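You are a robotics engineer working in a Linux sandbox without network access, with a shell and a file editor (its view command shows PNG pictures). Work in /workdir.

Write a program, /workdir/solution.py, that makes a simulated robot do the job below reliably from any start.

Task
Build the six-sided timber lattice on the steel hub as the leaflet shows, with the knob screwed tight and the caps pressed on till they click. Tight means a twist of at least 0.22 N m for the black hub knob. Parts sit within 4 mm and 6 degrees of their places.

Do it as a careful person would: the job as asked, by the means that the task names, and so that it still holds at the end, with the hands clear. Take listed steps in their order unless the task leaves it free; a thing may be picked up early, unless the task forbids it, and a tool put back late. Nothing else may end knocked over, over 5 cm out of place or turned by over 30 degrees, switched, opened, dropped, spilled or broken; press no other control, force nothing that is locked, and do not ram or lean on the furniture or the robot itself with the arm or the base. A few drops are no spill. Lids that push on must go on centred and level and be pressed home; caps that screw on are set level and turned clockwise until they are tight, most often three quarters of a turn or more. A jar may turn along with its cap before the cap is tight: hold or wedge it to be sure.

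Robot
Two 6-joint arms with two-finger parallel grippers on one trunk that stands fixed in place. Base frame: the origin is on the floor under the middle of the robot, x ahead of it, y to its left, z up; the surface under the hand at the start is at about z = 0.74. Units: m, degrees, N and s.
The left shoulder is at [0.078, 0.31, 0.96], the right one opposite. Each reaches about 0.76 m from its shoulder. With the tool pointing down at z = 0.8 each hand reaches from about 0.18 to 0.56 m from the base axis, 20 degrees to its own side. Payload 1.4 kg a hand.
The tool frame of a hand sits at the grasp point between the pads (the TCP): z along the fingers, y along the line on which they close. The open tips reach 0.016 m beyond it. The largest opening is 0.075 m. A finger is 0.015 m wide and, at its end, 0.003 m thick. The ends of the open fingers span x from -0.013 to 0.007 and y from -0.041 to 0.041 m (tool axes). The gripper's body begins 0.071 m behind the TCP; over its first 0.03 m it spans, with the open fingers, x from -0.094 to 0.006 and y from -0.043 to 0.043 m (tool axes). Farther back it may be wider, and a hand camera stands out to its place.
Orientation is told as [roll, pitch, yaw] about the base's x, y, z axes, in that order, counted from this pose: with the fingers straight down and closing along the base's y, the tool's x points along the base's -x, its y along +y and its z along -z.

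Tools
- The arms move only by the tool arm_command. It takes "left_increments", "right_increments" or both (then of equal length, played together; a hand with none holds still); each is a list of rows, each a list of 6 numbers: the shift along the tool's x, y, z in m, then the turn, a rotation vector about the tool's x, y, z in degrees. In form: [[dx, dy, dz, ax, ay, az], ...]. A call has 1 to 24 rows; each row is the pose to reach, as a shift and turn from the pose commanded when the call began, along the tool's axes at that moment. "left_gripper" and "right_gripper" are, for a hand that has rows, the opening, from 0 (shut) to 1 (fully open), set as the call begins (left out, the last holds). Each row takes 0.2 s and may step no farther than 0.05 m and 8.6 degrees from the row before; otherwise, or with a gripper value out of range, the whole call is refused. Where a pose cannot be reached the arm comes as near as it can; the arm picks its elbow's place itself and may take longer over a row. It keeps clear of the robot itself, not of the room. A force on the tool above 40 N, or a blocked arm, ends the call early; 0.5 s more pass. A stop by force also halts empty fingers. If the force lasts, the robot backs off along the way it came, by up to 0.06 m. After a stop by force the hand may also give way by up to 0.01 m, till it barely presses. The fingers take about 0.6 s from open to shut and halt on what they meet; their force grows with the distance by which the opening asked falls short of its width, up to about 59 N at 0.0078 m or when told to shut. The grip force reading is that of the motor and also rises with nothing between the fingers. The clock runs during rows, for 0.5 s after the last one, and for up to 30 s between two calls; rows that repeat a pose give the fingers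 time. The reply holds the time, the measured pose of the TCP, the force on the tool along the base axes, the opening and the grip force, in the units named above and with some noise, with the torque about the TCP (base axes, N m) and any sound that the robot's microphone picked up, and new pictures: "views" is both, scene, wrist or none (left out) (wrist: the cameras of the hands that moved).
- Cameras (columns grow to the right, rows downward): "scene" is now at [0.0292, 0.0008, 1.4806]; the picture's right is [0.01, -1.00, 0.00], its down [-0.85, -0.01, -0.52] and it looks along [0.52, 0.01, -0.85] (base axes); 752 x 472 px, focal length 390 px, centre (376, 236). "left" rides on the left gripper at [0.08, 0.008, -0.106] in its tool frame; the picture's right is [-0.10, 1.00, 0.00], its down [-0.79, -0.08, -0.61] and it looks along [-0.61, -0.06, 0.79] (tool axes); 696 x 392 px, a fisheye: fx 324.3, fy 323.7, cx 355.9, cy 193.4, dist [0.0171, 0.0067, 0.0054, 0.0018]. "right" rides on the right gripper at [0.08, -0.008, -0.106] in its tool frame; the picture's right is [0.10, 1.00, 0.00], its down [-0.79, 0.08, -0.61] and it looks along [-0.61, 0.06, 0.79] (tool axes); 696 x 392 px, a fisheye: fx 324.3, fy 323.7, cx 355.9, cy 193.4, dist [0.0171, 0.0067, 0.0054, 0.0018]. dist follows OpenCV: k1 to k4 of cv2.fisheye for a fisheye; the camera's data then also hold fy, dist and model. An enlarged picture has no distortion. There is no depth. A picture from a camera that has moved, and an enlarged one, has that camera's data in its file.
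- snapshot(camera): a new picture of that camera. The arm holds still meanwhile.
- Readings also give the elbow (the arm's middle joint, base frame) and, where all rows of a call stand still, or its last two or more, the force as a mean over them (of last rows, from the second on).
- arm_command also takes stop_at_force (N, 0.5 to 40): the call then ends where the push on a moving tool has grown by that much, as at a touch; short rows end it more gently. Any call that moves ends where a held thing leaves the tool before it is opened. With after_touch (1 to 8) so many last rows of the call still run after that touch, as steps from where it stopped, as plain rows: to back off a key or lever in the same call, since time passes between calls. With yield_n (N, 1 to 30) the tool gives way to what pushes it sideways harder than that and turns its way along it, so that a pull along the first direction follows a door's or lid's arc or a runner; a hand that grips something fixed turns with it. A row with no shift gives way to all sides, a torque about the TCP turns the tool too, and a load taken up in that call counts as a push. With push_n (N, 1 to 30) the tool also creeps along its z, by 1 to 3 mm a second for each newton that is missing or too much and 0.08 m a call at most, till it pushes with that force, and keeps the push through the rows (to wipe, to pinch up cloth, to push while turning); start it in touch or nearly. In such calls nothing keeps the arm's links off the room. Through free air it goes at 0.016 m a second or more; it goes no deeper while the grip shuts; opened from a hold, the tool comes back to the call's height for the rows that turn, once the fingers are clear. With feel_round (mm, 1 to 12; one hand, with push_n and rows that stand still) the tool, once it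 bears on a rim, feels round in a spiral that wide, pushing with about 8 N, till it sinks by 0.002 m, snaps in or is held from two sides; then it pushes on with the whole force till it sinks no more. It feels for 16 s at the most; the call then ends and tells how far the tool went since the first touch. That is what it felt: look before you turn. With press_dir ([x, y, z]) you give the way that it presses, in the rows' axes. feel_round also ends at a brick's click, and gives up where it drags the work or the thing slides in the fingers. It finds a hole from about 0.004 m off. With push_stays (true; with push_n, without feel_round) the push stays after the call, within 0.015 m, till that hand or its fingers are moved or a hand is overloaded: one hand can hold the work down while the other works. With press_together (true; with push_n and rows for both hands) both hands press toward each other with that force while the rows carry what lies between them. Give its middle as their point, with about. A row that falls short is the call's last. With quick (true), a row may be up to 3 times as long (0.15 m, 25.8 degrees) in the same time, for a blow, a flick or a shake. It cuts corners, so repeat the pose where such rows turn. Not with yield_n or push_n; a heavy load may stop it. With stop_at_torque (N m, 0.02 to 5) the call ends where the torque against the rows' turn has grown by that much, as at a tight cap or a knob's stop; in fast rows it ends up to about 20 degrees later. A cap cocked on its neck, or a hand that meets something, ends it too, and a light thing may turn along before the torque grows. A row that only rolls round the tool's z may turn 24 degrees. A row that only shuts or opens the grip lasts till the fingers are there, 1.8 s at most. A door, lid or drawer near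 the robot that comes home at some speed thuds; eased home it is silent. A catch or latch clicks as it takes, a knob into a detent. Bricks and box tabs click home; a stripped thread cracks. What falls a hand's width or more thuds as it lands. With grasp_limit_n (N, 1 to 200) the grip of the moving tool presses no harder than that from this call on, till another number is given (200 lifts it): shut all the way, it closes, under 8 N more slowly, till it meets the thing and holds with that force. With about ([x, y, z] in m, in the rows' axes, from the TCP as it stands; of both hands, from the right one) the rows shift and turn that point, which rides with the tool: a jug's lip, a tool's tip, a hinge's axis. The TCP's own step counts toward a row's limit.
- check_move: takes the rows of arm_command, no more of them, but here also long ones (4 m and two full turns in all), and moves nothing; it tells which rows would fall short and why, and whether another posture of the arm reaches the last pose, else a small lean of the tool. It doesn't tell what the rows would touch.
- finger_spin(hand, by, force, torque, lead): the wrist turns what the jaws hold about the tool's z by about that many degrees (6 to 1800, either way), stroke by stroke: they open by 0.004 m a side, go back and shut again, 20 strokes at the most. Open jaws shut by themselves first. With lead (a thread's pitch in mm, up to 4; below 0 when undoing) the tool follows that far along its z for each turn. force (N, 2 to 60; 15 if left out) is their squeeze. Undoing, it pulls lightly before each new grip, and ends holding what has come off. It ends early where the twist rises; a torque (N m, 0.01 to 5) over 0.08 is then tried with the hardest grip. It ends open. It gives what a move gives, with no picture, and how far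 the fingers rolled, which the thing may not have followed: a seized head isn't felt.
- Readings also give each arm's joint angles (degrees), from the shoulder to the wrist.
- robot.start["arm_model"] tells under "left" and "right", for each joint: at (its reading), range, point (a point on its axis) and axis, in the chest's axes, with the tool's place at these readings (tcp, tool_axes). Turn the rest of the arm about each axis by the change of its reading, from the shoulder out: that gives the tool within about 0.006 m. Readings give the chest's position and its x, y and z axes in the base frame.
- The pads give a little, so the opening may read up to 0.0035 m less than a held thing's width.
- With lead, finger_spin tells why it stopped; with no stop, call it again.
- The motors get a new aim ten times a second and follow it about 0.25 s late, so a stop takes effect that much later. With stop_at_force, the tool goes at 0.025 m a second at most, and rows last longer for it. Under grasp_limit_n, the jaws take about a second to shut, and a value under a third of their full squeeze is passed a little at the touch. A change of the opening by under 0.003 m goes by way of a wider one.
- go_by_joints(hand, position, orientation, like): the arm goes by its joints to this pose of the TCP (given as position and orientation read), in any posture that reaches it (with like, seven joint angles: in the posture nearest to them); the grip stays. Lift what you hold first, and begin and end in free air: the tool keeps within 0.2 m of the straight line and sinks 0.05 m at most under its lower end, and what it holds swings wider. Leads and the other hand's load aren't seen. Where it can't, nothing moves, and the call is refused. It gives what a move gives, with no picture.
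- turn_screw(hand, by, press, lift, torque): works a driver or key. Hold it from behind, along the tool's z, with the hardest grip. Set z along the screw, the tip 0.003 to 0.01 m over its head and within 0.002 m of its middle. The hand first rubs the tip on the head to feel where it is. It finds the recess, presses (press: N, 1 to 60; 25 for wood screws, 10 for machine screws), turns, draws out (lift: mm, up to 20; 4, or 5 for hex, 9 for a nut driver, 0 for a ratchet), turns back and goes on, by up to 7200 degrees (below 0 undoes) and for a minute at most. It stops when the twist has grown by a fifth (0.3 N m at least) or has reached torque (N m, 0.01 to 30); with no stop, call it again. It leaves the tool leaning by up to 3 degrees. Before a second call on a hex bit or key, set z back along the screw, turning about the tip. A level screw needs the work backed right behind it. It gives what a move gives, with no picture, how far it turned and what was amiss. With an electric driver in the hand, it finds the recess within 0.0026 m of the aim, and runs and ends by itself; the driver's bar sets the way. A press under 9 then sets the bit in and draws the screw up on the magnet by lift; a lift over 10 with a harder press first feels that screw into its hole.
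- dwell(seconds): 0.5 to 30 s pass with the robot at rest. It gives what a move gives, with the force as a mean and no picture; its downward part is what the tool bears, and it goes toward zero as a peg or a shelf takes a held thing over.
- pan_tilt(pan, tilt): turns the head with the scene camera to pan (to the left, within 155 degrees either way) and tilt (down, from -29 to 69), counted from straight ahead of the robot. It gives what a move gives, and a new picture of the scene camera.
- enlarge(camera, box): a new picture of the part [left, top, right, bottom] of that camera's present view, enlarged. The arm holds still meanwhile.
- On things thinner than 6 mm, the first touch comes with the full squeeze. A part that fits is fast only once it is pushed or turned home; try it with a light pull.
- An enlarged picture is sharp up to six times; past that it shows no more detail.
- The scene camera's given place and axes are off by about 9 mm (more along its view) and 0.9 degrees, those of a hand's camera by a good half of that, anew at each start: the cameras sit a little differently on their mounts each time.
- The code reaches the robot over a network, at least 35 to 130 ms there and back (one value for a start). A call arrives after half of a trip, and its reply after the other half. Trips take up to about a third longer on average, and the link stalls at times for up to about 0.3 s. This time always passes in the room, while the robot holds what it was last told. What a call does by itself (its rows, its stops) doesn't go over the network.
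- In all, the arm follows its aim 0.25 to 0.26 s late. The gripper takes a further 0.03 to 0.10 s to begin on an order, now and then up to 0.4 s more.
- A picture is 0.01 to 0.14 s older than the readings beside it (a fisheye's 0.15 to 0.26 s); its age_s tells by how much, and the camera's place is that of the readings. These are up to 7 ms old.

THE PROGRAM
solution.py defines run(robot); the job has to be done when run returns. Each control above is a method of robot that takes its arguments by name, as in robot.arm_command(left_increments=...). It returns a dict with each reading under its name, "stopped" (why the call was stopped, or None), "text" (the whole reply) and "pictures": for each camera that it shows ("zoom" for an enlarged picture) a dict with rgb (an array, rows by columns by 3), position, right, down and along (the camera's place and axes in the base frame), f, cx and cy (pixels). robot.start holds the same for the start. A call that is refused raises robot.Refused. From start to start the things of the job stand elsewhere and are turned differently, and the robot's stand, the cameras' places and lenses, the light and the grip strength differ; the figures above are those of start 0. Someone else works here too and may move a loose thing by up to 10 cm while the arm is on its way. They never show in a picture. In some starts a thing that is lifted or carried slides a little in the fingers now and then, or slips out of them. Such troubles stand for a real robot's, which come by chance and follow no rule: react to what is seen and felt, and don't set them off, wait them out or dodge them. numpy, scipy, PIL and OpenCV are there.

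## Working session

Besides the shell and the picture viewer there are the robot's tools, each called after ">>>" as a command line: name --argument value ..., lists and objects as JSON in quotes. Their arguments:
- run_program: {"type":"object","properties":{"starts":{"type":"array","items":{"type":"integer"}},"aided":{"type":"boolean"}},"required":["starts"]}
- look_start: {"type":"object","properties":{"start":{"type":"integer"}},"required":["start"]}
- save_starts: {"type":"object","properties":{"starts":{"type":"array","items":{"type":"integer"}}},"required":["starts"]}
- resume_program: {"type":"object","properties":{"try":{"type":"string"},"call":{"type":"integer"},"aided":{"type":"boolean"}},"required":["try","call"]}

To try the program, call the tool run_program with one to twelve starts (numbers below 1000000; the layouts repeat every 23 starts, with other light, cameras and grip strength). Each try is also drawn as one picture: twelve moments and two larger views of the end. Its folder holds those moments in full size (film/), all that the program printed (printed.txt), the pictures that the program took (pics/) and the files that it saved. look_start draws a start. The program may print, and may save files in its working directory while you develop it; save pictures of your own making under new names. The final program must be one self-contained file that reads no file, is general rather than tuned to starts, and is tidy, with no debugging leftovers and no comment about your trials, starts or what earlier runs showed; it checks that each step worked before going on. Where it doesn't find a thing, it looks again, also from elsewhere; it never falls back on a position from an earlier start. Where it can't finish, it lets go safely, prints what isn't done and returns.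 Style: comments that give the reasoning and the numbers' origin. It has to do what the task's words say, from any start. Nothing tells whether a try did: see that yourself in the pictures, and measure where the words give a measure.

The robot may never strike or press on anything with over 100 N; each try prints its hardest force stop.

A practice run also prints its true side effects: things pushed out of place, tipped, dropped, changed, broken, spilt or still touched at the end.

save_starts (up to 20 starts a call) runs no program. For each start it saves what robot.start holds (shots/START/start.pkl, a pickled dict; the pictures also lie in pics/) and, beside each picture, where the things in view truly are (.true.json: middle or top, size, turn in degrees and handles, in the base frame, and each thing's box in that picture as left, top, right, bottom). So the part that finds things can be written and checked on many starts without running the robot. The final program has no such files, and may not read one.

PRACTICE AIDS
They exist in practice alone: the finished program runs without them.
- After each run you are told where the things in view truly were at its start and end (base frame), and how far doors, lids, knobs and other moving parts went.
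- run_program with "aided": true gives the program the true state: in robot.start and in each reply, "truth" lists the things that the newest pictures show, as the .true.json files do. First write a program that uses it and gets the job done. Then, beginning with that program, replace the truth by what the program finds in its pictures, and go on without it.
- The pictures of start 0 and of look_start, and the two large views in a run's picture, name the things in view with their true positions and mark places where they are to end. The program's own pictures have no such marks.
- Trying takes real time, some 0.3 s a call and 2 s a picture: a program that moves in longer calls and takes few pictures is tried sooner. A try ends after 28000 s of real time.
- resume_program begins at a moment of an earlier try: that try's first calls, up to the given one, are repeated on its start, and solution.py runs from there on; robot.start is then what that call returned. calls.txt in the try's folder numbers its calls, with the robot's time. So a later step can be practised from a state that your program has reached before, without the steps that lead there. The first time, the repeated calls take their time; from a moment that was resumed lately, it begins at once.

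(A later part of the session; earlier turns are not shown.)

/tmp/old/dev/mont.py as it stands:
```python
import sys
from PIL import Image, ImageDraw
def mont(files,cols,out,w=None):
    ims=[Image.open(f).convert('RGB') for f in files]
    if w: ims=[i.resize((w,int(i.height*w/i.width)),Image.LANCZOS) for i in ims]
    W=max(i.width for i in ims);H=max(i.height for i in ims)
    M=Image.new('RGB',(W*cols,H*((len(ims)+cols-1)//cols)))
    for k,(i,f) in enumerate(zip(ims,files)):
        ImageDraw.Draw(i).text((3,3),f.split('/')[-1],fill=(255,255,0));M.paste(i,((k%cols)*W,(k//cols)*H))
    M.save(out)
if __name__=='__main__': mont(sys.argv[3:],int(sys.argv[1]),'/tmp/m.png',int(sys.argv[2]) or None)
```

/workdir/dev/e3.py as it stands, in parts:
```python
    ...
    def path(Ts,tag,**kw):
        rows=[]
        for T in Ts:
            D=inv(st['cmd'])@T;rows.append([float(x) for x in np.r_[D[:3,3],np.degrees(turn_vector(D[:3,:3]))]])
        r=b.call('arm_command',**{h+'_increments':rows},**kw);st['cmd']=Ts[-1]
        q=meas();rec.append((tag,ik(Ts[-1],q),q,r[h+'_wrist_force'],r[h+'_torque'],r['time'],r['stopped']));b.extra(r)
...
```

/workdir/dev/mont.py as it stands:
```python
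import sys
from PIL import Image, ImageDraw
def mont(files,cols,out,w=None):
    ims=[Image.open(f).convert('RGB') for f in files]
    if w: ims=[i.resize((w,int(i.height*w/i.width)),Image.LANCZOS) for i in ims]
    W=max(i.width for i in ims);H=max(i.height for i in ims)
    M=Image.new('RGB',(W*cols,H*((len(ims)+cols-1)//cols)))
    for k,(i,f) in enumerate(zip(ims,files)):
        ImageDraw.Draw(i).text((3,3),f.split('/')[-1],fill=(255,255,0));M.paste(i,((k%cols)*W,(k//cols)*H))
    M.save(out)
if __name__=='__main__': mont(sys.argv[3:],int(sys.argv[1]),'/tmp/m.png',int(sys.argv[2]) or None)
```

>>> run_program --starts '[161,184,147,148,149,83,84,85,86,88,89,90]'

```text
start 161: the program ran to its end; ended at 1677 s after 785 calls; force stops 0; side effects: none; picture: runs/045_start161/film.png
truly, at the start (base frame, m): steel hub middle [0.461, -0.095, 0.76], turned -84.0 degrees; dark spoke middle [0.339, 0.239, 0.77], turned -99.0 degrees; dark spoke middle [0.431, 0.28, 0.77], turned -78.0 degrees; dark spoke middle [0.593, 0.428, 0.77], turned 87.0 degrees; dark spoke middle [0.518, 0.06, 0.77], turned 179.0 degrees; dark spoke middle [0.819, 0.215, 0.77], turned -145.0 degrees; dark spoke middle [0.457, 0.43, 0.77], turned -129.0 degrees; pale lath middle [0.427, -0.362, 0.745], turned -74.0 degrees; pale lath middle [0.672, -0.326, 0.745], turned -44.0 degrees; pale lath middle [0.371, -0.559, 0.745], turned 112.0 degrees; pale lath middle [0.575, -0.443, 0.745], turned -168.0 degrees; pale lath middle [0.412, -0.202, 0.745], turned -174.0 degrees; pale lath middle [0.619, -0.131, 0.745], turned 39.0 degrees; orange pin cap middle [0.362, 0.443, 0.748], turned -111.0 degrees; orange pin cap middle [0.366, 0.363, 0.748], turned -169.0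 degrees; orange pin cap middle [0.722, 0.274, 0.748], turned -153.0 degrees
truly, at the end (base frame, m): steel hub middle [0.423, 0.043, 0.761], turned -41.0 degrees; dark spoke middle [0.336, 0.011, 0.77], turned -159.0 degrees; dark spoke middle [0.51, 0.075, 0.77], turned 21.0 degrees; dark spoke middle [0.439, 0.135, 0.77], turned 81.0 degrees; dark spoke middle [0.406, -0.048, 0.77], turned -100.0 degrees; dark spoke middle [0.494, -0.017, 0.77], turned -40.0 degrees; dark spoke middle [0.352, 0.103, 0.77], turned 140.0 degrees; pale lath middle [0.342, -0.053, 0.773], turned -40.0 degrees; pale lath middle [0.547, 0.022, 0.774], turned 80.0 degrees; pale lath middle [0.299, 0.065, 0.785], turned -100.0 degrees; pale lath middle [0.466, -0.075, 0.785], turned -160.0 degrees; pale lath middle [0.503, 0.14, 0.785], turned 140.0 degrees; pale lath middle [0.379, 0.161, 0.774], turned 20.0 degrees; orange pin cap middle [0.287, -0.007, 0.799], turned 163.0 degrees; orange pin cap middle [0.312, 0.136, 0.799], turned 150.0 degrees; orange pin cap middle [0.397, -0.1, 0.799], turned -179.0 degrees
Setback: the right arm was stopped: stopped in row 2 (right hand): the held thing left the tool; the commanded pose is now the measured one.
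Setback: the left arm was stopped: stopped in row 17 (left hand): the held thing left the tool; the commanded pose is now the measured one.
The lattice is built.

start 184: the program ran to its end; ended at 1743 s after 793 calls; force stops 0; side effects: none; picture: runs/045_start184/film.png
truly, at the start (base frame, m): steel hub middle [0.461, -0.095, 0.76], turned -84.0 degrees; dark spoke middle [0.339, 0.239, 0.77], turned -99.0 degrees; dark spoke middle [0.431, 0.28, 0.77], turned -78.0 degrees; dark spoke middle [0.593, 0.428, 0.77], turned 87.0 degrees; dark spoke middle [0.518, 0.06, 0.77], turned 179.0 degrees; dark spoke middle [0.819, 0.215, 0.77], turned -145.0 degrees; dark spoke middle [0.457, 0.43, 0.77], turned -129.0 degrees; pale lath middle [0.427, -0.362, 0.745], turned -74.0 degrees; pale lath middle [0.672, -0.326, 0.745], turned -44.0 degrees; pale lath middle [0.371, -0.559, 0.745], turned 112.0 degrees; pale lath middle [0.575, -0.443, 0.745], turned -168.0 degrees; pale lath middle [0.412, -0.202, 0.745], turned -174.0 degrees; pale lath middle [0.619, -0.131, 0.745], turned 39.0 degrees; orange pin cap middle [0.362, 0.443, 0.748], turned -111.0 degrees; orange pin cap middle [0.366, 0.363, 0.748], turned -169.0 degrees; orange pin cap middle [0.722, 0.274, 0.748], turned -153.0 degrees
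truly, at the end (base frame, m): steel hub middle [0.427, 0.032, 0.761], turned -103.0 degrees; dark spoke middle [0.446, 0.122, 0.77], turned 79.0 degrees; dark spoke middle [0.407, -0.059, 0.77], turned -102.0 degrees; dark spoke middle [0.495, -0.031, 0.77], turned -42.0 degrees; dark spoke middle [0.515, 0.061, 0.77], turned 19.0 degrees; dark spoke middle [0.339, 0.003, 0.77], turned -161.0 degrees; dark spoke middle [0.358, 0.094, 0.77], turned 138.0 degrees; pale lath middle [0.343, -0.062, 0.785], turned -42.0 degrees; pale lath middle [0.549, 0.006, 0.785], turned 78.0 degrees; pale lath middle [0.304, 0.058, 0.774], turned -102.0 degrees; pale lath middle [0.465, -0.087, 0.774], turned -162.0 degrees; pale lath middle [0.51, 0.125, 0.773], turned 138.0 degrees; pale lath middle [0.388, 0.151, 0.785], turned 18.0 degrees; orange pin cap middle [0.319, 0.129, 0.799], turned -154.0 degrees; orange pin cap middle [0.289, -0.013, 0.799], turned 118.0 degrees; orange pin cap middle [0.396, -0.11, 0.799], turned 171.0 degrees
Setback: the left arm was stopped: stopped in row 8 (left hand): the held thing left the tool; the commanded pose is now the measured one.
Setback: the left arm was stopped: stopped in row 1 (left hand): the held thing left the tool; the commanded pose is now the measured one.
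The lattice is built.

start 147: the program ran to its end; ended at 1630 s after 759 calls; force stops 0; side effects: none; picture: runs/045_start147/film.png
truly, at the start (base frame, m): steel hub middle [0.446, -0.272, 0.76], turned -99.0 degrees; dark spoke middle [0.285, 0.202, 0.77], turned 101.0 degrees; dark spoke middle [0.517, -0.13, 0.77], turned -165.0 degrees; dark spoke middle [0.428, 0.114, 0.77], turned 99.0 degrees; dark spoke middle [0.519, 0.271, 0.77], turned -127.0 degrees; dark spoke middle [0.756, 0.307, 0.77], turned -62.0 degrees; dark spoke middle [0.574, -0.001, 0.77], turned 36.0 degrees; pale lath middle [0.548, -0.459, 0.745], turned -85.0 degrees; pale lath middle [0.628, -0.419, 0.745], turned 91.0 degrees; pale lath middle [0.328, -0.156, 0.745], turned -104.0 degrees; pale lath middle [0.482, -0.488, 0.745], turned -91.0 degrees; pale lath middle [0.381, -0.438, 0.745], turned 108.0 degrees; pale lath middle [0.625, -0.214, 0.745], turned -96.0 degrees; orange pin cap middle [0.529, 0.08, 0.748], turned -94.0 degrees; orange pin cap middle [0.324, 0.0, 0.748], turned 150.0 degrees; orange pin cap middle [0.435, 0.241, 0.748], turned -1.0 degrees
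truly, at the end (base frame, m): steel hub middle [0.379, -0.056, 0.761], turned -71.0 degrees; dark spoke middle [0.471, -0.072, 0.77], turned -9.0 degrees; dark spoke middle [0.32, -0.127, 0.77], turned -130.0 degrees; dark spoke middle [0.288, -0.04, 0.77], turned 170.0 degrees; dark spoke middle [0.348, 0.031, 0.77], turned 110.0 degrees; dark spoke middle [0.412, -0.143, 0.77], turned -69.0 degrees; dark spoke middle [0.439, 0.015, 0.77], turned 51.0 degrees; pale lath middle [0.401, 0.068, 0.773], turned -10.0 degrees; pale lath middle [0.497, -0.012, 0.785], turned -69.0 degrees; pale lath middle [0.358, -0.179, 0.785], turned 170.0 degrees; pale lath middle [0.283, 0.025, 0.785], turned 50.0 degrees; pale lath middle [0.477, -0.136, 0.774], turned -130.0 degrees; pale lath middle [0.262, -0.099, 0.774], turned -70.0 degrees; orange pin cap middle [0.472, 0.056, 0.799], turned -104.0 degrees; orange pin cap middle [0.43, -0.192, 0.799], turned 109.0 degrees; orange pin cap middle [0.33, 0.08, 0.799], turned -41.0 degrees
The lattice is built.

start 148: the program ran to its end; ended at 1557 s after 759 calls; force stops 0; side effects: none; picture: runs/045_start148/film.png
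truly, at the start (base frame, m): steel hub middle [0.517, 0.082, 0.76], turned 87.0 degrees; dark spoke middle [0.291, 0.262, 0.77], turned -85.0 degrees; dark spoke middle [0.372, 0.303, 0.77], turned 103.0 degrees; dark spoke middle [0.504, 0.494, 0.77], turned -27.0 degrees; dark spoke middle [0.719, 0.432, 0.77], turned 91.0 degrees; dark spoke middle [0.497, 0.301, 0.77], turned 29.0 degrees; dark spoke middle [0.637, 0.248, 0.77], turned 83.0 degrees; pale lath middle [0.389, -0.047, 0.745], turned 71.0 degrees; pale lath middle [0.315, -0.256, 0.745], turned 98.0 degrees; pale lath middle [0.579, -0.125, 0.745], turned -64.0 degrees; pale lath middle [0.309, 0.016, 0.745], turned 88.0 degrees; pale lath middle [0.47, -0.289, 0.745], turned -144.0 degrees; pale lath middle [0.67, -0.327, 0.745], turned 117.0 degrees; orange pin cap middle [0.371, 0.155, 0.748], turned -110.0 degrees; orange pin cap middle [0.456, 0.181, 0.748], turned -157.0 degrees; orange pin cap middle [0.345, 0.458, 0.748], turned 111.0 degrees
truly, at the end (base frame, m): steel hub middle [0.377, -0.071, 0.761], turned 38.0 degrees; dark spoke middle [0.449, -0.012, 0.77], turned 40.0 degrees; dark spoke middle [0.362, 0.021, 0.77], turned 100.0 degrees; dark spoke middle [0.391, -0.162, 0.77], turned -81.0 degrees; dark spoke middle [0.29, -0.037, 0.77], turned 160.0 degrees; dark spoke middle [0.304, -0.129, 0.77], turned -141.0 degrees; dark spoke middle [0.464, -0.104, 0.77], turned -21.0 degrees; pale lath middle [0.456, -0.168, 0.785], turned 39.0 degrees; pale lath middle [0.332, -0.187, 0.773], turned -21.0 degrees; pale lath middle [0.421, 0.047, 0.785], turned -21.0 degrees; pale lath middle [0.297, 0.027, 0.774], turned 39.0 degrees; pale lath middle [0.253, -0.09, 0.785],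 turned -81.0 degrees; pale lath middle [0.5, -0.05, 0.774], turned -81.0 degrees; orange pin cap middle [0.512, -0.122, 0.799], turned -146.0 degrees; orange pin cap middle [0.353, 0.072, 0.799], turned -164.0 degrees; orange pin cap middle [0.264, -0.161, 0.799], turned 14.0 degrees
Setback: there is no room beside a knob.
The lattice is built.

start 149: the program ran to its end; ended at 1351 s after 664 calls; force stops 0; side effects: none; picture: runs/045_start149/film.png
truly, at the start (base frame, m): steel hub middle [0.561, -0.091, 0.76], turned -166.0 degrees; dark spoke middle [0.233, 0.186, 0.77], turned 106.0 degrees; dark spoke middle [0.432, 0.22, 0.77], turned -92.0 degrees; dark spoke middle [0.366, 0.356, 0.77], turned -95.0 degrees; dark spoke middle [0.299, 0.479, 0.77], turned -70.0 degrees; dark spoke middle [0.508, 0.121, 0.77], turned -107.0 degrees; dark spoke middle [0.544, 0.325, 0.77], turned 35.0 degrees; pale lath middle [0.304, -0.334, 0.745], turned 124.0 degrees; pale lath middle [0.36, -0.123, 0.745], turned -6.0 degrees; pale lath middle [0.324, 0.016, 0.745], turned 170.0 degrees; pale lath middle [0.638, -0.331, 0.745], turned 79.0 degrees; pale lath middle [0.51, -0.317, 0.745], turned -90.0 degrees; pale lath middle [0.582, -0.294, 0.745], turned -90.0 degrees; orange pin cap middle [0.429, 0.463, 0.748], turned -122.0 degrees; orange pin cap middle [0.534, 0.408, 0.748], turned 117.0 degrees; orange pin cap middle [0.305, 0.345, 0.748], turned -28.0 degrees
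truly, at the end (base frame, m): steel hub middle [0.372, 0.102, 0.761], turned -161.0 degrees; dark spoke middle [0.388, 0.193, 0.77], turned 80.0 degrees; dark spoke middle [0.459, 0.134, 0.77], turned 20.0 degrees; dark spoke middle [0.301, 0.162, 0.77], turned 140.0 degrees; dark spoke middle [0.284, 0.071, 0.77], turned -160.0 degrees; dark spoke middle [0.355, 0.011, 0.77], turned -100.0 degrees; dark spoke middle [0.443, 0.042, 0.77], turned -40.0 degrees; pale lath middle [0.248, 0.124, 0.774], turned -101.0 degrees; pale lath middle [0.453, 0.198, 0.773], turned -40.0 degrees; pale lath middle [0.33, 0.22, 0.785], turned -160.0 degrees; pale lath middle [0.29, 0.006, 0.785], turned 140.0 degrees; pale lath middle [0.495, 0.08, 0.785], turned 80.0 degrees; pale lath middle [0.414, -0.016, 0.774], turned -160.0 degrees; orange pin cap middle [0.397, 0.245, 0.799], turned -163.0 degrees; orange pin cap middle [0.508, 0.152, 0.799], turned 61.0 degrees; orange pin cap middle [0.235, 0.053, 0.799], turned -99.0 degrees
Setback: the right arm was stopped: stopped in row 17 (right hand): the held thing left the tool; the commanded pose is now the measured one.
The lattice is built.

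start 83: the program ran to its end; ended at 1699 s after 798 calls; force stops 0; side effects: none; picture: runs/045_start83/film.png
truly, at the start (base frame, m): steel hub middle [0.645, -0.165, 0.76], turned 11.0 degrees; dark spoke middle [0.342, 0.37, 0.77], turned -100.0 degrees; dark spoke middle [0.432, 0.161, 0.77], turned 29.0 degrees; dark spoke middle [0.499, 0.481, 0.77], turned -169.0 degrees; dark spoke middle [0.501, -0.034, 0.77], turned -169.0 degrees; dark spoke middle [0.666, 0.345, 0.77], turned -76.0 degrees; dark spoke middle [0.679, 0.037, 0.77], turned -135.0 degrees; pale lath middle [0.367, -0.301, 0.745], turned -118.0 degrees; pale lath middle [0.371, -0.015, 0.745], turned -82.0 degrees; pale lath middle [0.47, -0.292, 0.745], turned -93.0 degrees; pale lath middle [0.543, -0.295, 0.745], turned -94.0 degrees; pale lath middle [0.543, -0.461, 0.745], turned -8.0 degrees; pale lath middle [0.782, -0.371, 0.745], turned -135.0 degrees; orange pin cap middle [0.754, 0.399, 0.748], turned -47.0 degrees; orange pin cap middle [0.569, 0.268, 0.748], turned -11.0 degrees; orange pin cap middle [0.54, 0.092, 0.748], turned 27.0 degrees
truly, at the end (base frame, m): steel hub middle [0.417, 0.002, 0.761], turned 18.0 degrees; dark spoke middle [0.435, 0.093, 0.77], turned 80.0 degrees; dark spoke middle [0.487, -0.059, 0.77], turned -41.0 degrees; dark spoke middle [0.347, 0.063, 0.77], turned 140.0 degrees; dark spoke middle [0.33, -0.029, 0.77], turned -160.0 degrees; dark spoke middle [0.4, -0.089, 0.77], turned -101.0 degrees; dark spoke middle [0.505, 0.032, 0.77], turned 20.0 degrees; pale lath middle [0.295, 0.025, 0.774], turned -101.0 degrees; pale lath middle [0.499, 0.097, 0.773], turned -41.0 degrees; pale lath middle [0.336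, -0.093, 0.785], turned 139.0 degrees; pale lath middle [0.458, -0.117, 0.774], turned -161.0 degrees; pale lath middle [0.376, 0.12, 0.785], turned 19.0 degrees; pale lath middle [0.541, -0.022, 0.785], turned -101.0 degrees; orange pin cap middle [0.527, -0.094, 0.799], turned -96.0 degrees; orange pin cap middle [0.39, -0.14, 0.799], turned -53.0 degrees; orange pin cap middle [0.281, -0.046, 0.799], turned 0.0 degrees
Setback: the right arm was stopped: stopped in row 10 (right hand): the held thing left the tool; the commanded pose is now the measured one.
The lattice is built.

start 84: the program ran to its end; ended at 1419 s after 706 calls; force stops 0; side effects: none; picture: runs/045_start84/film.png
truly, at the start (base frame, m): steel hub middle [0.48, -0.006, 0.76], turned 174.0 degrees; dark spoke middle [0.327, 0.06, 0.77], turned 130.0 degrees; dark spoke middle [0.38, 0.289, 0.77], turned 91.0 degrees; dark spoke middle [0.457, 0.458, 0.77], turned 1.0 degrees; dark spoke middle [0.518, 0.137, 0.77], turned -133.0 degrees; dark spoke middle [0.356, 0.536, 0.77], turned -18.0 degrees; dark spoke middle [0.632, 0.341, 0.77], turned 110.0 degrees; pale lath middle [0.356, -0.117, 0.745], turned -14.0 degrees; pale lath middle [0.386, -0.472, 0.745], turned -20.0 degrees; pale lath middle [0.396, -0.266, 0.745], turned -96.0 degrees; pale lath middle [0.523, -0.371, 0.745], turned -16.0 degrees; pale lath middle [0.657, -0.135, 0.745], turned -81.0 degrees; pale lath middle [0.558, -0.204, 0.745], turned 60.0 degrees; orange pin cap middle [0.555, 0.531, 0.748], turned 163.0 degrees; orange pin cap middle [0.562, 0.389, 0.748], turned -40.0 degrees; orange pin cap middle [0.333, 0.375, 0.748], turned -43.0 degrees
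truly, at the end (base frame, m): steel hub middle [0.378, 0.038, 0.761], turned -161.0 degrees; dark spoke middle [0.465, 0.07, 0.77], turned 21.0 degrees; dark spoke middle [0.394, 0.129, 0.77], turned 81.0 degrees; dark spoke middle [0.449, -0.022, 0.77], turned -39.0 degrees; dark spoke middle [0.306, 0.098, 0.77], turned 141.0 degrees; dark spoke middle [0.361, -0.053, 0.77], turned -100.0 degrees; dark spoke middle [0.29, 0.006, 0.77], turned -159.0 degrees; pale lath middle [0.458, 0.135, 0.773], turned -39.0 degrees; pale lath middle [0.254, 0.059, 0.774], turned 80.0 degrees; pale lath middle [0.297, -0.059, 0.785], turned 140.0 degrees; pale lath middle [0.421, -0.08, 0.774], turned 20.0 degrees; pale lath middle [0.334, 0.155, 0.785], turned -160.0 degrees; pale lath middle [0.501, 0.016, 0.785], turned 80.0 degrees; orange pin cap middle [0.489, -0.055, 0.799], turned 92.0 degrees; orange pin cap middle [0.514, 0.088, 0.799], turned -96.0 degrees; orange pin cap middle [0.402, 0.18, 0.799], turned -85.0 degrees
The lattice is built.

start 85: the program ran to its end; ended at 1404 s after 701 calls; force stops 0; side effects: none; picture: runs/045_start85/film.png
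truly, at the start (base frame, m): steel hub middle [0.459, -0.034, 0.76], turned 8.0 degrees; dark spoke middle [0.392, 0.31, 0.77], turned -118.0 degrees; dark spoke middle [0.47, 0.481, 0.77], turned -41.0 degrees; dark spoke middle [0.65, 0.441, 0.77], turned 2.0 degrees; dark spoke middle [0.445, 0.083, 0.77], turned 16.0 degrees; dark spoke middle [0.491, 0.287, 0.77], turned -113.0 degrees; dark spoke middle [0.582, 0.148, 0.77], turned -93.0 degrees; pale lath middle [0.318, -0.093, 0.745], turned 92.0 degrees; pale lath middle [0.332, -0.289, 0.745], turned -90.0 degrees; pale lath middle [0.271, -0.309, 0.745], turned 93.0 degrees; pale lath middle [0.444, -0.271, 0.745], turned -82.0 degrees; pale lath middle [0.659, -0.21, 0.745], turned -89.0 degrees; pale lath middle [0.55, -0.203, 0.745], turned -99.0 degrees; orange pin cap middle [0.307, 0.233, 0.748], turned 46.0 degrees; orange pin cap middle [0.374, 0.49, 0.748], turned 129.0 degrees; orange pin cap middle [0.535, 0.155, 0.748], turned -42.0 degrees
truly, at the end (base frame, m): steel hub middle [0.377, 0.023, 0.761], turned 19.0 degrees; dark spoke middle [0.307, 0.083, 0.77], turned 140.0 degrees; dark spoke middle [0.36, -0.069, 0.77], turned -100.0 degrees; dark spoke middle [0.448, -0.038, 0.77], turned -40.0 degrees; dark spoke middle [0.465, 0.054, 0.77], turned 20.0 degrees; dark spoke middle [0.394, 0.114, 0.77], turned 80.0 degrees; dark spoke middle [0.29, -0.008, 0.77], turned -160.0 degrees; pale lath middle [0.459, 0.118, 0.773], turned 140.0 degrees; pale lath middle [0.335, 0.141, 0.785], turned -160.0 degrees; pale lath middle [0.419, -0.095, 0.774], turned -160.0 degrees; pale lath middle [0.254, 0.045, 0.774], turned 80.0 degrees; pale lath middle [0.296, -0.073, 0.785], turned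 -41.0 degrees; pale lath middle [0.5, 0.0, 0.785], turned -100.0 degrees; orange pin cap middle [0.267, 0.116, 0.799], turned -40.0 degrees; orange pin cap middle [0.403, 0.165, 0.799], turned 73.0 degrees; orange pin cap middle [0.514, 0.072, 0.799], turned -53.0 degrees
Setback: there is no room beside a cap.
Setback: the lattice isn't where it was.
The lattice is built.

start 86: the program ran to its end; ended at 1454 s after 676 calls; force stops 0; side effects: none; picture: runs/045_start86/film.png
truly, at the start (base frame, m): steel hub middle [0.475, -0.07, 0.76], turned 147.0 degrees; dark spoke middle [0.201, 0.261, 0.77], turned -86.0 degrees; dark spoke middle [0.315, 0.143, 0.77], turned 12.0 degrees; dark spoke middle [0.312, 0.309, 0.77], turned -86.0 degrees; dark spoke middle [0.261, 0.287, 0.77], turned -83.0 degrees; dark spoke middle [0.29, 0.467, 0.77], turned 88.0 degrees; dark spoke middle [0.661, 0.285, 0.77], turned -5.0 degrees; pale lath middle [0.196, -0.38, 0.745], turned -80.0 degrees; pale lath middle [0.262, -0.303, 0.745], turned -93.0 degrees; pale lath middle [0.333, -0.566, 0.745], turned 170.0 degrees; pale lath middle [0.291, -0.152, 0.745], turned 5.0 degrees; pale lath middle [0.385, -0.299, 0.745], turned -133.0 degrees; pale lath middle [0.554, -0.368, 0.745], turned -87.0 degrees; orange pin cap middle [0.436, 0.311, 0.748], turned 73.0 degrees; orange pin cap middle [0.199, 0.366, 0.748], turned -119.0 degrees; orange pin cap middle [0.511, 0.158, 0.748], turned -103.0 degrees
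truly, at the end (base frame, m): steel hub middle [0.374, -0.016, 0.761], turned 169.0 degrees; dark spoke middle [0.282, 0.001, 0.77], turned 170.0 degrees; dark spoke middle [0.313, -0.087, 0.77], turned -130.0 degrees; dark spoke middle [0.465, -0.033, 0.77], turned -10.0 degrees; dark spoke middle [0.343, 0.071, 0.77], turned 110.0 degrees; dark spoke middle [0.435, 0.054, 0.77], turned 50.0 degrees; dark spoke middle [0.405, -0.104, 0.77], turned -70.0 degrees; pale lath middle [0.492, 0.026, 0.785], turned -70.0 degrees; pale lath middle [0.351, -0.14, 0.785], turned 170.0 degrees; pale lath middle [0.47, -0.097, 0.773], turned -130.0 degrees; pale lath middle [0.256, -0.059, 0.774], turned 110.0 degrees; pale lath middle [0.278, 0.065, 0.785], turned -130.0 degrees; pale lath middle [0.396, 0.107, 0.774], turned -10.0 degrees; orange pin cap middle [0.517, -0.042, 0.799], turned 3.0 degrees; orange pin cap middle [0.325, 0.12, 0.799], turned 140.0 degrees; orange pin cap middle [0.468, 0.094, 0.799], turned -115.0 degrees
Setback: the left arm was stopped: stopped in row 6 (left hand): the held thing left the tool; the commanded pose is now the measured one.
Setback: the right arm was stopped: stopped in row 11 (right hand): the held thing left the tool; the commanded pose is now the measured one.
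The lattice is built.

start 88: the program ran to its end; ended at 1370 s after 664 calls; force stops 0; side effects: none; picture: runs/045_start88/film.png
truly, at the start (base frame, m): steel hub middle [0.511, 0.013, 0.76], turned -15.0 degrees; dark spoke middle [0.339, 0.259, 0.77], turned -85.0 degrees; dark spoke middle [0.333, 0.049, 0.77], turned 104.0 degrees; dark spoke middle [0.469, 0.162, 0.77], turned 100.0 degrees; dark spoke middle [0.73, 0.333, 0.77], turned 51.0 degrees; dark spoke middle [0.416, 0.468, 0.77], turned -47.0 degrees; dark spoke middle [0.581, 0.169, 0.77], turned -18.0 degrees; pale lath middle [0.497, -0.559, 0.745], turned -155.0 degrees; pale lath middle [0.501, -0.113, 0.745], turned 161.0 degrees; pale lath middle [0.397, -0.354, 0.745], turned -89.0 degrees; pale lath middle [0.537, -0.454, 0.745], turned 1.0 degrees; pale lath middle [0.349, -0.214, 0.745], turned -11.0 degrees; pale lath middle [0.595, -0.263, 0.745], turned 113.0 degrees; orange pin cap middle [0.413, 0.314, 0.748], turned -113.0 degrees; orange pin cap middle [0.374, 0.378, 0.748], turned -142.0 degrees; orange pin cap middle [0.518, 0.38, 0.748], turned -34.0 degrees
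truly, at the end (base frame, m): steel hub middle [0.377, 0.001, 0.761], turned -22.0 degrees; dark spoke middle [0.449, 0.059, 0.77], turned 39.0 degrees; dark spoke middle [0.363, 0.093, 0.77], turned 99.0 degrees; dark spoke middle [0.29, 0.035, 0.77], turned 159.0 degrees; dark spoke middle [0.305, -0.057, 0.77], turned -141.0 degrees; dark spoke middle [0.391, -0.091, 0.77], turned -80.0 degrees; dark spoke middle [0.463, -0.033, 0.77], turned -21.0 degrees; pale lath middle [0.253, -0.018, 0.774], turned -81.0 degrees; pale lath middle [0.456, -0.096, 0.774], turned -141.0 degrees; pale lath middle [0.422, 0.118, 0.773], turned 159.0 degrees; pale lath middle [0.298, 0.098, 0.785], turned 39.0 degrees; pale lath middle [0.332, -0.116, 0.785], turned -21.0 degrees; pale lath middle [0.501, 0.02, 0.785], turned -81.0 degrees; orange pin cap middle [0.264, -0.09, 0.799], turned -149.0 degrees; orange pin cap middle [0.242, 0.053, 0.799], turned 133.0 degrees; orange pin cap middle [0.49, 0.092, 0.799], turned -71.0 degrees
The lattice is built.

start 89: the program ran to its end; ended at 1555 s after 720 calls; force stops 1, the hardest at 40 N; side effects: none; picture: runs/045_start89/film.png
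truly, at the start (base frame, m): steel hub middle [0.293, 0.111, 0.76], turned 45.0 degrees; dark spoke middle [0.359, 0.432, 0.77], turned -90.0 degrees; dark spoke middle [0.64, 0.272, 0.77], turned -118.0 degrees; dark spoke middle [0.387, 0.271, 0.77], turned -175.0 degrees; dark spoke middle [0.463, 0.144, 0.77], turned 84.0 degrees; dark spoke middle [0.516, 0.423, 0.77], turned -87.0 degrees; dark spoke middle [0.487, 0.562, 0.77], turned 153.0 degrees; pale lath middle [0.402, -0.358, 0.745], turned -3.0 degrees; pale lath middle [0.391, -0.292, 0.745], turned 10.0 degrees; pale lath middle [0.359, -0.196, 0.745], turned 14.0 degrees; pale lath middle [0.515, -0.042, 0.745], turned -69.0 degrees; pale lath middle [0.747, -0.134, 0.745], turned -163.0 degrees; pale lath middle [0.643, 0.082, 0.745], turned -69.0 degrees; orange pin cap middle [0.389, 0.619, 0.748], turned -66.0 degrees; orange pin cap middle [0.424, 0.698, 0.748], turned 88.0 degrees; orange pin cap middle [0.337, 0.63, 0.748], turned 113.0 degrees
truly, at the end (base frame, m): steel hub middle [0.376, 0.034, 0.761], turned 79.0 degrees; dark spoke middle [0.289, 0.003, 0.77], turned -160.0 degrees; dark spoke middle [0.393, 0.125, 0.77], turned 80.0 degrees; dark spoke middle [0.306, 0.094, 0.77], turned 140.0 degrees; dark spoke middle [0.359, -0.058, 0.77], turned -100.0 degrees; dark spoke middle [0.464, 0.065, 0.77], turned 20.0 degrees; dark spoke middle [0.447, -0.027, 0.77], turned -40.0 degrees; pale lath middle [0.499, 0.011, 0.773], turned 79.0 degrees; pale lath middle [0.295, -0.062, 0.774], turned -41.0 degrees; pale lath middle [0.418, -0.085, 0.785], turned 20.0 degrees; pale lath middle [0.334, 0.152, 0.774], turned 20.0 degrees; pale lath middle [0.253, 0.057, 0.785], turned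 -100.0 degrees; pale lath middle [0.458, 0.13, 0.785], turned -40.0 degrees; orange pin cap middle [0.35, -0.109, 0.799], turned -138.0 degrees; orange pin cap middle [0.513, 0.083, 0.799], turned 1.0 degrees; orange pin cap middle [0.24, -0.015, 0.799], turned -18.0 degrees
Setback: the left arm was stopped: stopped in row 14 (left hand): the force on the tool passed its limit at 40 N (the readings are from after the stop); the commanded pose is now the measured one.
Setback: a cap isn't where it was.
The lattice is built.

start 90: the program ran to its end; ended at 1299 s after 646 calls; force stops 0; side effects: none; picture: runs/045_start90/film.png
truly, at the start (base frame, m): steel hub middle [0.336, -0.175, 0.76], turned -163.0 degrees; dark spoke middle [0.35, 0.262, 0.77], turned 51.0 degrees; dark spoke middle [0.484, 0.156, 0.77], turned 179.0 degrees; dark spoke middle [0.684, 0.196, 0.77], turned -83.0 degrees; dark spoke middle [0.433, 0.448, 0.77], turned -162.0 degrees; dark spoke middle [0.464, 0.001, 0.77], turned 52.0 degrees; dark spoke middle [0.566, 0.392, 0.77], turned 118.0 degrees; pale lath middle [0.371, -0.354, 0.745], turned 12.0 degrees; pale lath middle [0.668, -0.495, 0.745], turned 57.0 degrees; pale lath middle [0.371, -0.577, 0.745], turned -98.0 degrees; pale lath middle [0.49, -0.166, 0.745], turned -129.0 degrees; pale lath middle [0.422, -0.426, 0.745], turned 0.0 degrees; pale lath middle [0.555, -0.544, 0.745], turned -106.0 degrees; orange pin cap middle [0.604, 0.187, 0.748], turned -29.0 degrees; orange pin cap middle [0.528, 0.211, 0.748], turned -173.0 degrees; orange pin cap middle [0.457, 0.288, 0.748], turned 52.0 degrees
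truly, at the end (base frame, m): steel hub middle [0.375, 0.034, 0.761], turned 168.0 degrees; dark spoke middle [0.404, -0.054, 0.77], turned -71.0 degrees; dark spoke middle [0.284, 0.053, 0.77], turned 169.0 degrees; dark spoke middle [0.313, -0.036, 0.77], turned -131.0 degrees; dark spoke middle [0.346, 0.122, 0.77], turned 109.0 degrees; dark spoke middle [0.466, 0.015, 0.77], turned -11.0 degrees; dark spoke middle [0.437, 0.104, 0.77], turned 49.0 degrees; pale lath middle [0.4, 0.157, 0.785], turned 169.0 degrees; pale lath middle [0.494, 0.074, 0.773], turned 109.0 degrees; pale lath middle [0.35, -0.09, 0.774], turned -11.0 degrees; pale lath middle [0.281, 0.117, 0.774], turned -132.0 degrees; pale lath middle [0.469, -0.049, 0.785], turned 49.0 degrees; pale lath middle [0.256, -0.007, 0.785], turned 109.0 degrees; orange pin cap middle [0.421, -0.104, 0.799], turned -41.0 degrees; orange pin cap middle [0.471, 0.143, 0.799], turned 175.0 degrees; orange pin cap middle [0.279, -0.075, 0.799], turned -5.0 degrees
The lattice is built.
```

```bash
cd /workdir; cat src/a*.py src/b*.py | cmp - solution.py && echo same; wc solution.py; ls runs | grep ^045; cat runs/045_start89/printed.txt; grep -n -i "stop" runs/045_start89/calls.txt | head -30
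```

```text
same
  2867  19540 155815 solution.py
045_start147
045_start148
045_start149
045_start161
045_start184
045_start83
045_start84
045_start85
045_start86
045_start88
045_start89
045_start90
Setback: the left arm was stopped: stopped in row 14 (left hand): the force on the tool passed its limit at 40 N (the readings are from after the stop); the commanded pose is now the measured one.
Setback: a cap isn't where it was.
The lattice is built.
```

View /workdir/runs/045_start89/film.png

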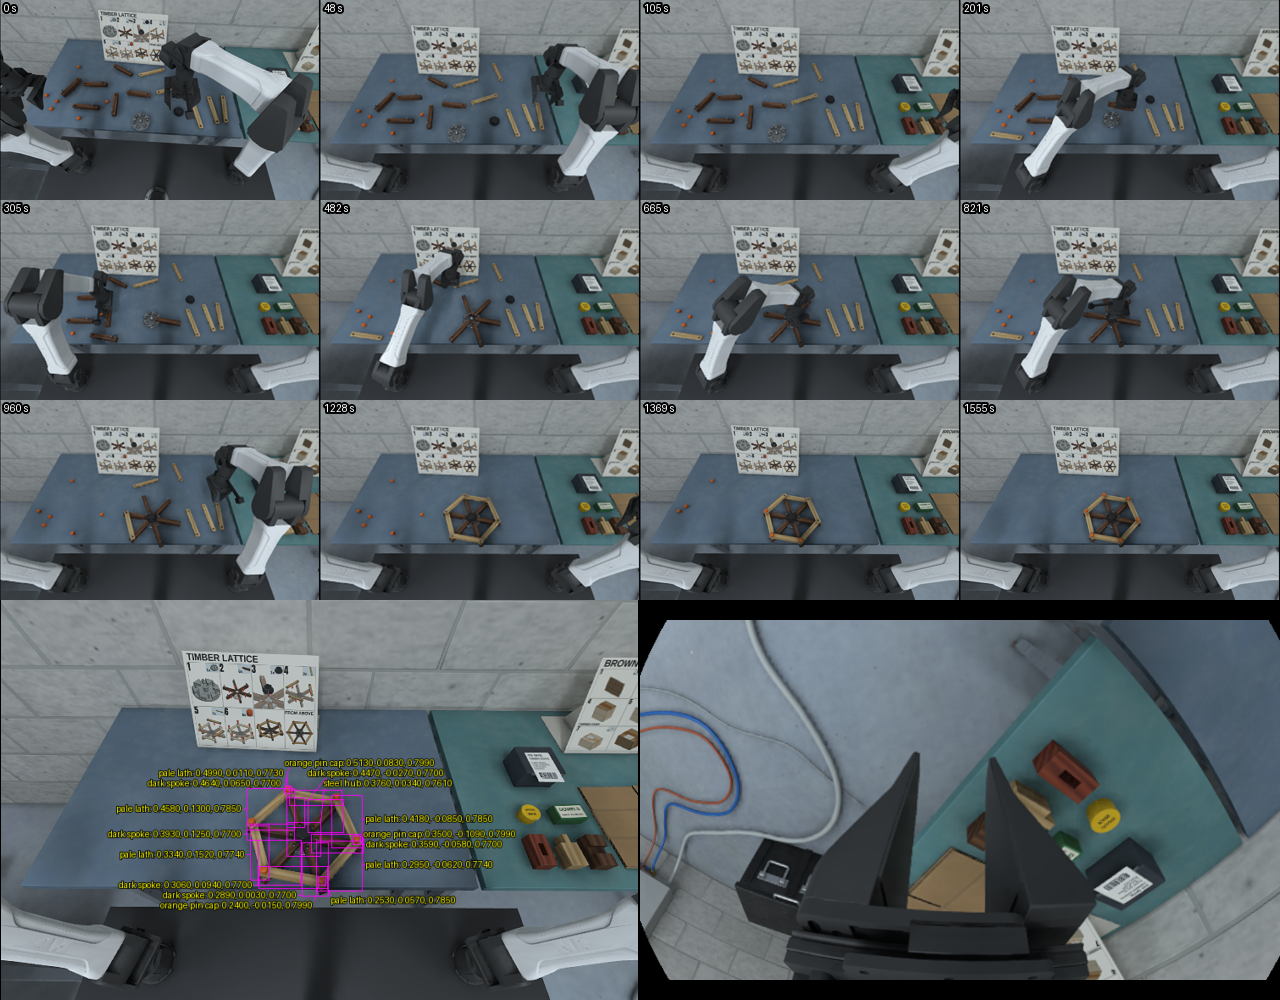

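```bash
cd /workdir; ls runs/045_start89 runs/045_start89/film; head -c 1500 runs/045_start89/calls.txt; echo; wc runs/045_start89/calls.txt; grep -n -i -E "force|limit|40 N" runs/045_start89/calls.txt | head -20 | cut -c1-250; ls runs/045_start89/pics | wc -l
```

```text
runs/045_start89:
calls.txt
film
film.png
pics
printed.txt
solution.py

runs/045_start89/film:
00_0s.png
01_48s.png
02_105s.png
03_201s.png
04_305s.png
05_482s.png
06_665s.png
07_821s.png
08_960s.png
09_1228s.png
10_1369s.png
11_1555s.png
1 3.2 s arm_command
2 8.7 s arm_command
3 10.7 s arm_command
4 11.9 s pan_tilt
5 12.2 s enlarge
6 13.2 s enlarge
7 13.4 s enlarge
8 13.7 s enlarge
9 13.9 s enlarge
10 14.2 s enlarge
11 14.4 s enlarge
12 14.7 s enlarge
13 15.4 s enlarge
14 15.6 s enlarge
15 15.8 s enlarge
16 16.0 s enlarge
17 16.2 s enlarge
18 16.4 s enlarge
19 16.6 s enlarge
20 16.8 s enlarge
21 17.0 s enlarge
22 17.2 s enlarge
23 17.3 s enlarge
24 17.5 s enlarge
25 22.9 s arm_command
26 23.1 s enlarge
27 28.9 s arm_command
28 29.1 s enlarge
29 34.9 s arm_command
30 37.0 s arm_command
31 37.2 s enlarge
32 42.4 s arm_command
33 47.6 s arm_command
34 47.8 s enlarge
35 53.0 s arm_command
36 53.2 s enlarge
37 58.9 s arm_command
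38 61.0 s arm_command
39 61.1 s enlarge
40 66.8 s arm_command
41 68.4 s arm_command
42 76.1 s arm_command
43 80.0 s arm_command
44 82.2 s arm_command
45 84.7 s arm_command
46 86.1 s arm_command
47 87.6 s arm_command
48 91.0 s arm_command
49 94.1 s arm_command
50 95.1 s arm_command
51 96.6 s arm_command
52 98.0 s arm_command
53 104.5 s arm_command
54 106.8 s arm_command
55 112.3 s arm_command
56 115.6 s arm_command
57 118.3 s arm_command
58 120.8 s arm_command
59 122.0 s arm_command
60 123.4 s arm_command
61 124.9 s arm_command
62 130.6 s arm_command
63 136.0 s arm_command
64 138.9 s arm_command
65 139.9 s arm_command
66 141.3 s arm_command
67 142.8 s arm_command
68 148.8 s arm_command
69 152.9 s arm_command
70 155.1 s arm_command
71 157.5 s arm_command
72 158.7 s arm_command
73 160.2 s arm
  720  2880 17214 runs/045_start89/calls.txt
402
```

```bash
cd /workdir; python3 - <<'E'
import glob,os
from PIL import Image, ImageDraw
ds=sorted(glob.glob('runs/045_start*'))
for d in ds:
    fs=sorted(glob.glob(d+'/pics/*.png'))
    print(d,[os.path.basename(f) for f in fs[-4:]])
E
```

```text
runs/045_start147 ['809_left.png', '815_left.png', '818_scene.png', '819_zoom.png']
runs/045_start148 ['810_left.png', '815_left.png', '818_scene.png', '819_zoom.png']
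runs/045_start149 ['714_left.png', '719_left.png', '722_scene.png', '723_zoom.png']
runs/045_start161 ['836_right.png', '842_right.png', '845_scene.png', '846_zoom.png']
runs/045_start184 ['843_right.png', '848_right.png', '851_scene.png', '852_zoom.png']
runs/045_start83 ['850_left.png', '855_left.png', '859_scene.png', '860_zoom.png']
runs/045_start84 ['755_left.png', '760_left.png', '763_scene.png', '764_zoom.png']
runs/045_start85 ['747_right.png', '753_right.png', '756_scene.png', '757_zoom.png']
runs/045_start86 ['726_left.png', '731_left.png', '734_scene.png', '735_zoom.png']
runs/045_start88 ['711_left.png', '717_left.png', '720_scene.png', '721_zoom.png']
runs/045_start89 ['771_right.png', '777_right.png', '780_scene.png', '781_zoom.png']
runs/045_start90 ['691_left.png', '697_left.png', '700_scene.png', '701_zoom.png']
```

```bash
cd /workdir; python3 dev/mont.py 4 480 $(for d in runs/045_start*; do ls $d/pics/*zoom.png | sort | tail -1; done); tail -3 runs/045_start89/calls.txt; ls runs/045_start89/pics | grep png | tr '\n' ' '
```

```text
718 1553.5 s arm_command
719 1554.6 s pan_tilt
720 1554.8 s enlarge
000_left.png 000_right.png 000_scene.png 005_scene.png 006_zoom.png 007_zoom.png 008_zoom.png 009_zoom.png 010_zoom.png 011_zoom.png 012_zoom.png 013_zoom.png 014_zoom.png 015_zoom.png 016_zoom.png 017_zoom.png 018_zoom.png 019_zoom.png 020_zoom.png 021_zoom.png 022_zoom.png 024_zoom.png 025_zoom.png 026_zoom.png 027_left.png 029_zoom.png 030_left.png 032_zoom.png 035_left.png 036_zoom.png 039_right.png 041_zoom.png 042_right.png 044_zoom.png 047_right.png 048_zoom.png 054_right.png 055_right.png 061_right.png 072_left.png 073_left.png 081_left.png 089_left.png 090_left.png 096_left.png 104_left.png 105_left.png 113_left.png 116_left.png 120_left.png 126_left.png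 129_left.png 130_left.png 137_left.png 139_left.png 150_left.png 157_scene.png 158_zoom.png 159_left.png 160_left.png 166_left.png 168_left.png 174_left.png 179_left.png 181_left.png 183_left.png 189_left.png 192_left.png 198_left.png 203_left.png 206_left.png 207_left.png 212_left.png 215_left.png 223_left.png 228_left.png 231_left.png 232_left.png 238_left.png 240_left.png 247_left.png 252_left.png 255_left.png 256_left.png 262_left.png 265_left.png 268_left.png 274_left.png 278_scene.png 279_zoom.png 281_right.png 282_right.png 287_right.png 289_right.png 297_right.png 304_right.png 309_left.png 310_left.png 322_left.png 331_left.png 341_left.png 350_left.png 360_left.png 369_left.png 377_left.png 386_left.png 394_left.png 426_left.png 457_left.png 472_left.png 476_scene.png 477_zoom.png 478_left.png 479_left.png 483_left.png 485_left.png 489_left.png 494_left.png 499_right.png 500_right.png 505_right.png 507_right.png 512_right.png 517_right.png 519_right.png 520_right.png 525_right.png 527_right.png 533_right.png 538_right.png 541_scene.png 542_zoom.png 544_right.png 545_right.png 549_right.png 551_right.png 557_right.png 562_right.png 566_left.png 568_left.png 574_left.png 576_left.png 581_left.png 586_left.png 589_right.png 590_right.png 598_right.png 604_right.png 605_right.png 610_right.png 612_right.png 615_right.png 620_right.png 624_scene.png 625_zoom.png 626_left.png 627_left.png 632_left.png 634_left.png 638_left.png 644_left.png 645_left.png 646_left.png 650_left.png 652_left.png 660_left.png 666_left.png 667_left.png 668_left.png 672_left.png 674_left.png 680_left.png 686_left.png 688_left.png 689_left.png 690_zoom.png 696_scene.png 697_zoom.png 698_left.png 699_left.png 705_left.png 707_left.png 711_left.png 716_left.png 718_left.png 719_left.png 725_left.png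 727_left.png 732_left.png 738_left.png 740_left.png 741_left.png 748_left.png 757_right.png 758_right.png 764_right.png 766_right.png 771_right.png 777_right.png 780_scene.png 781_zoom.png 
```

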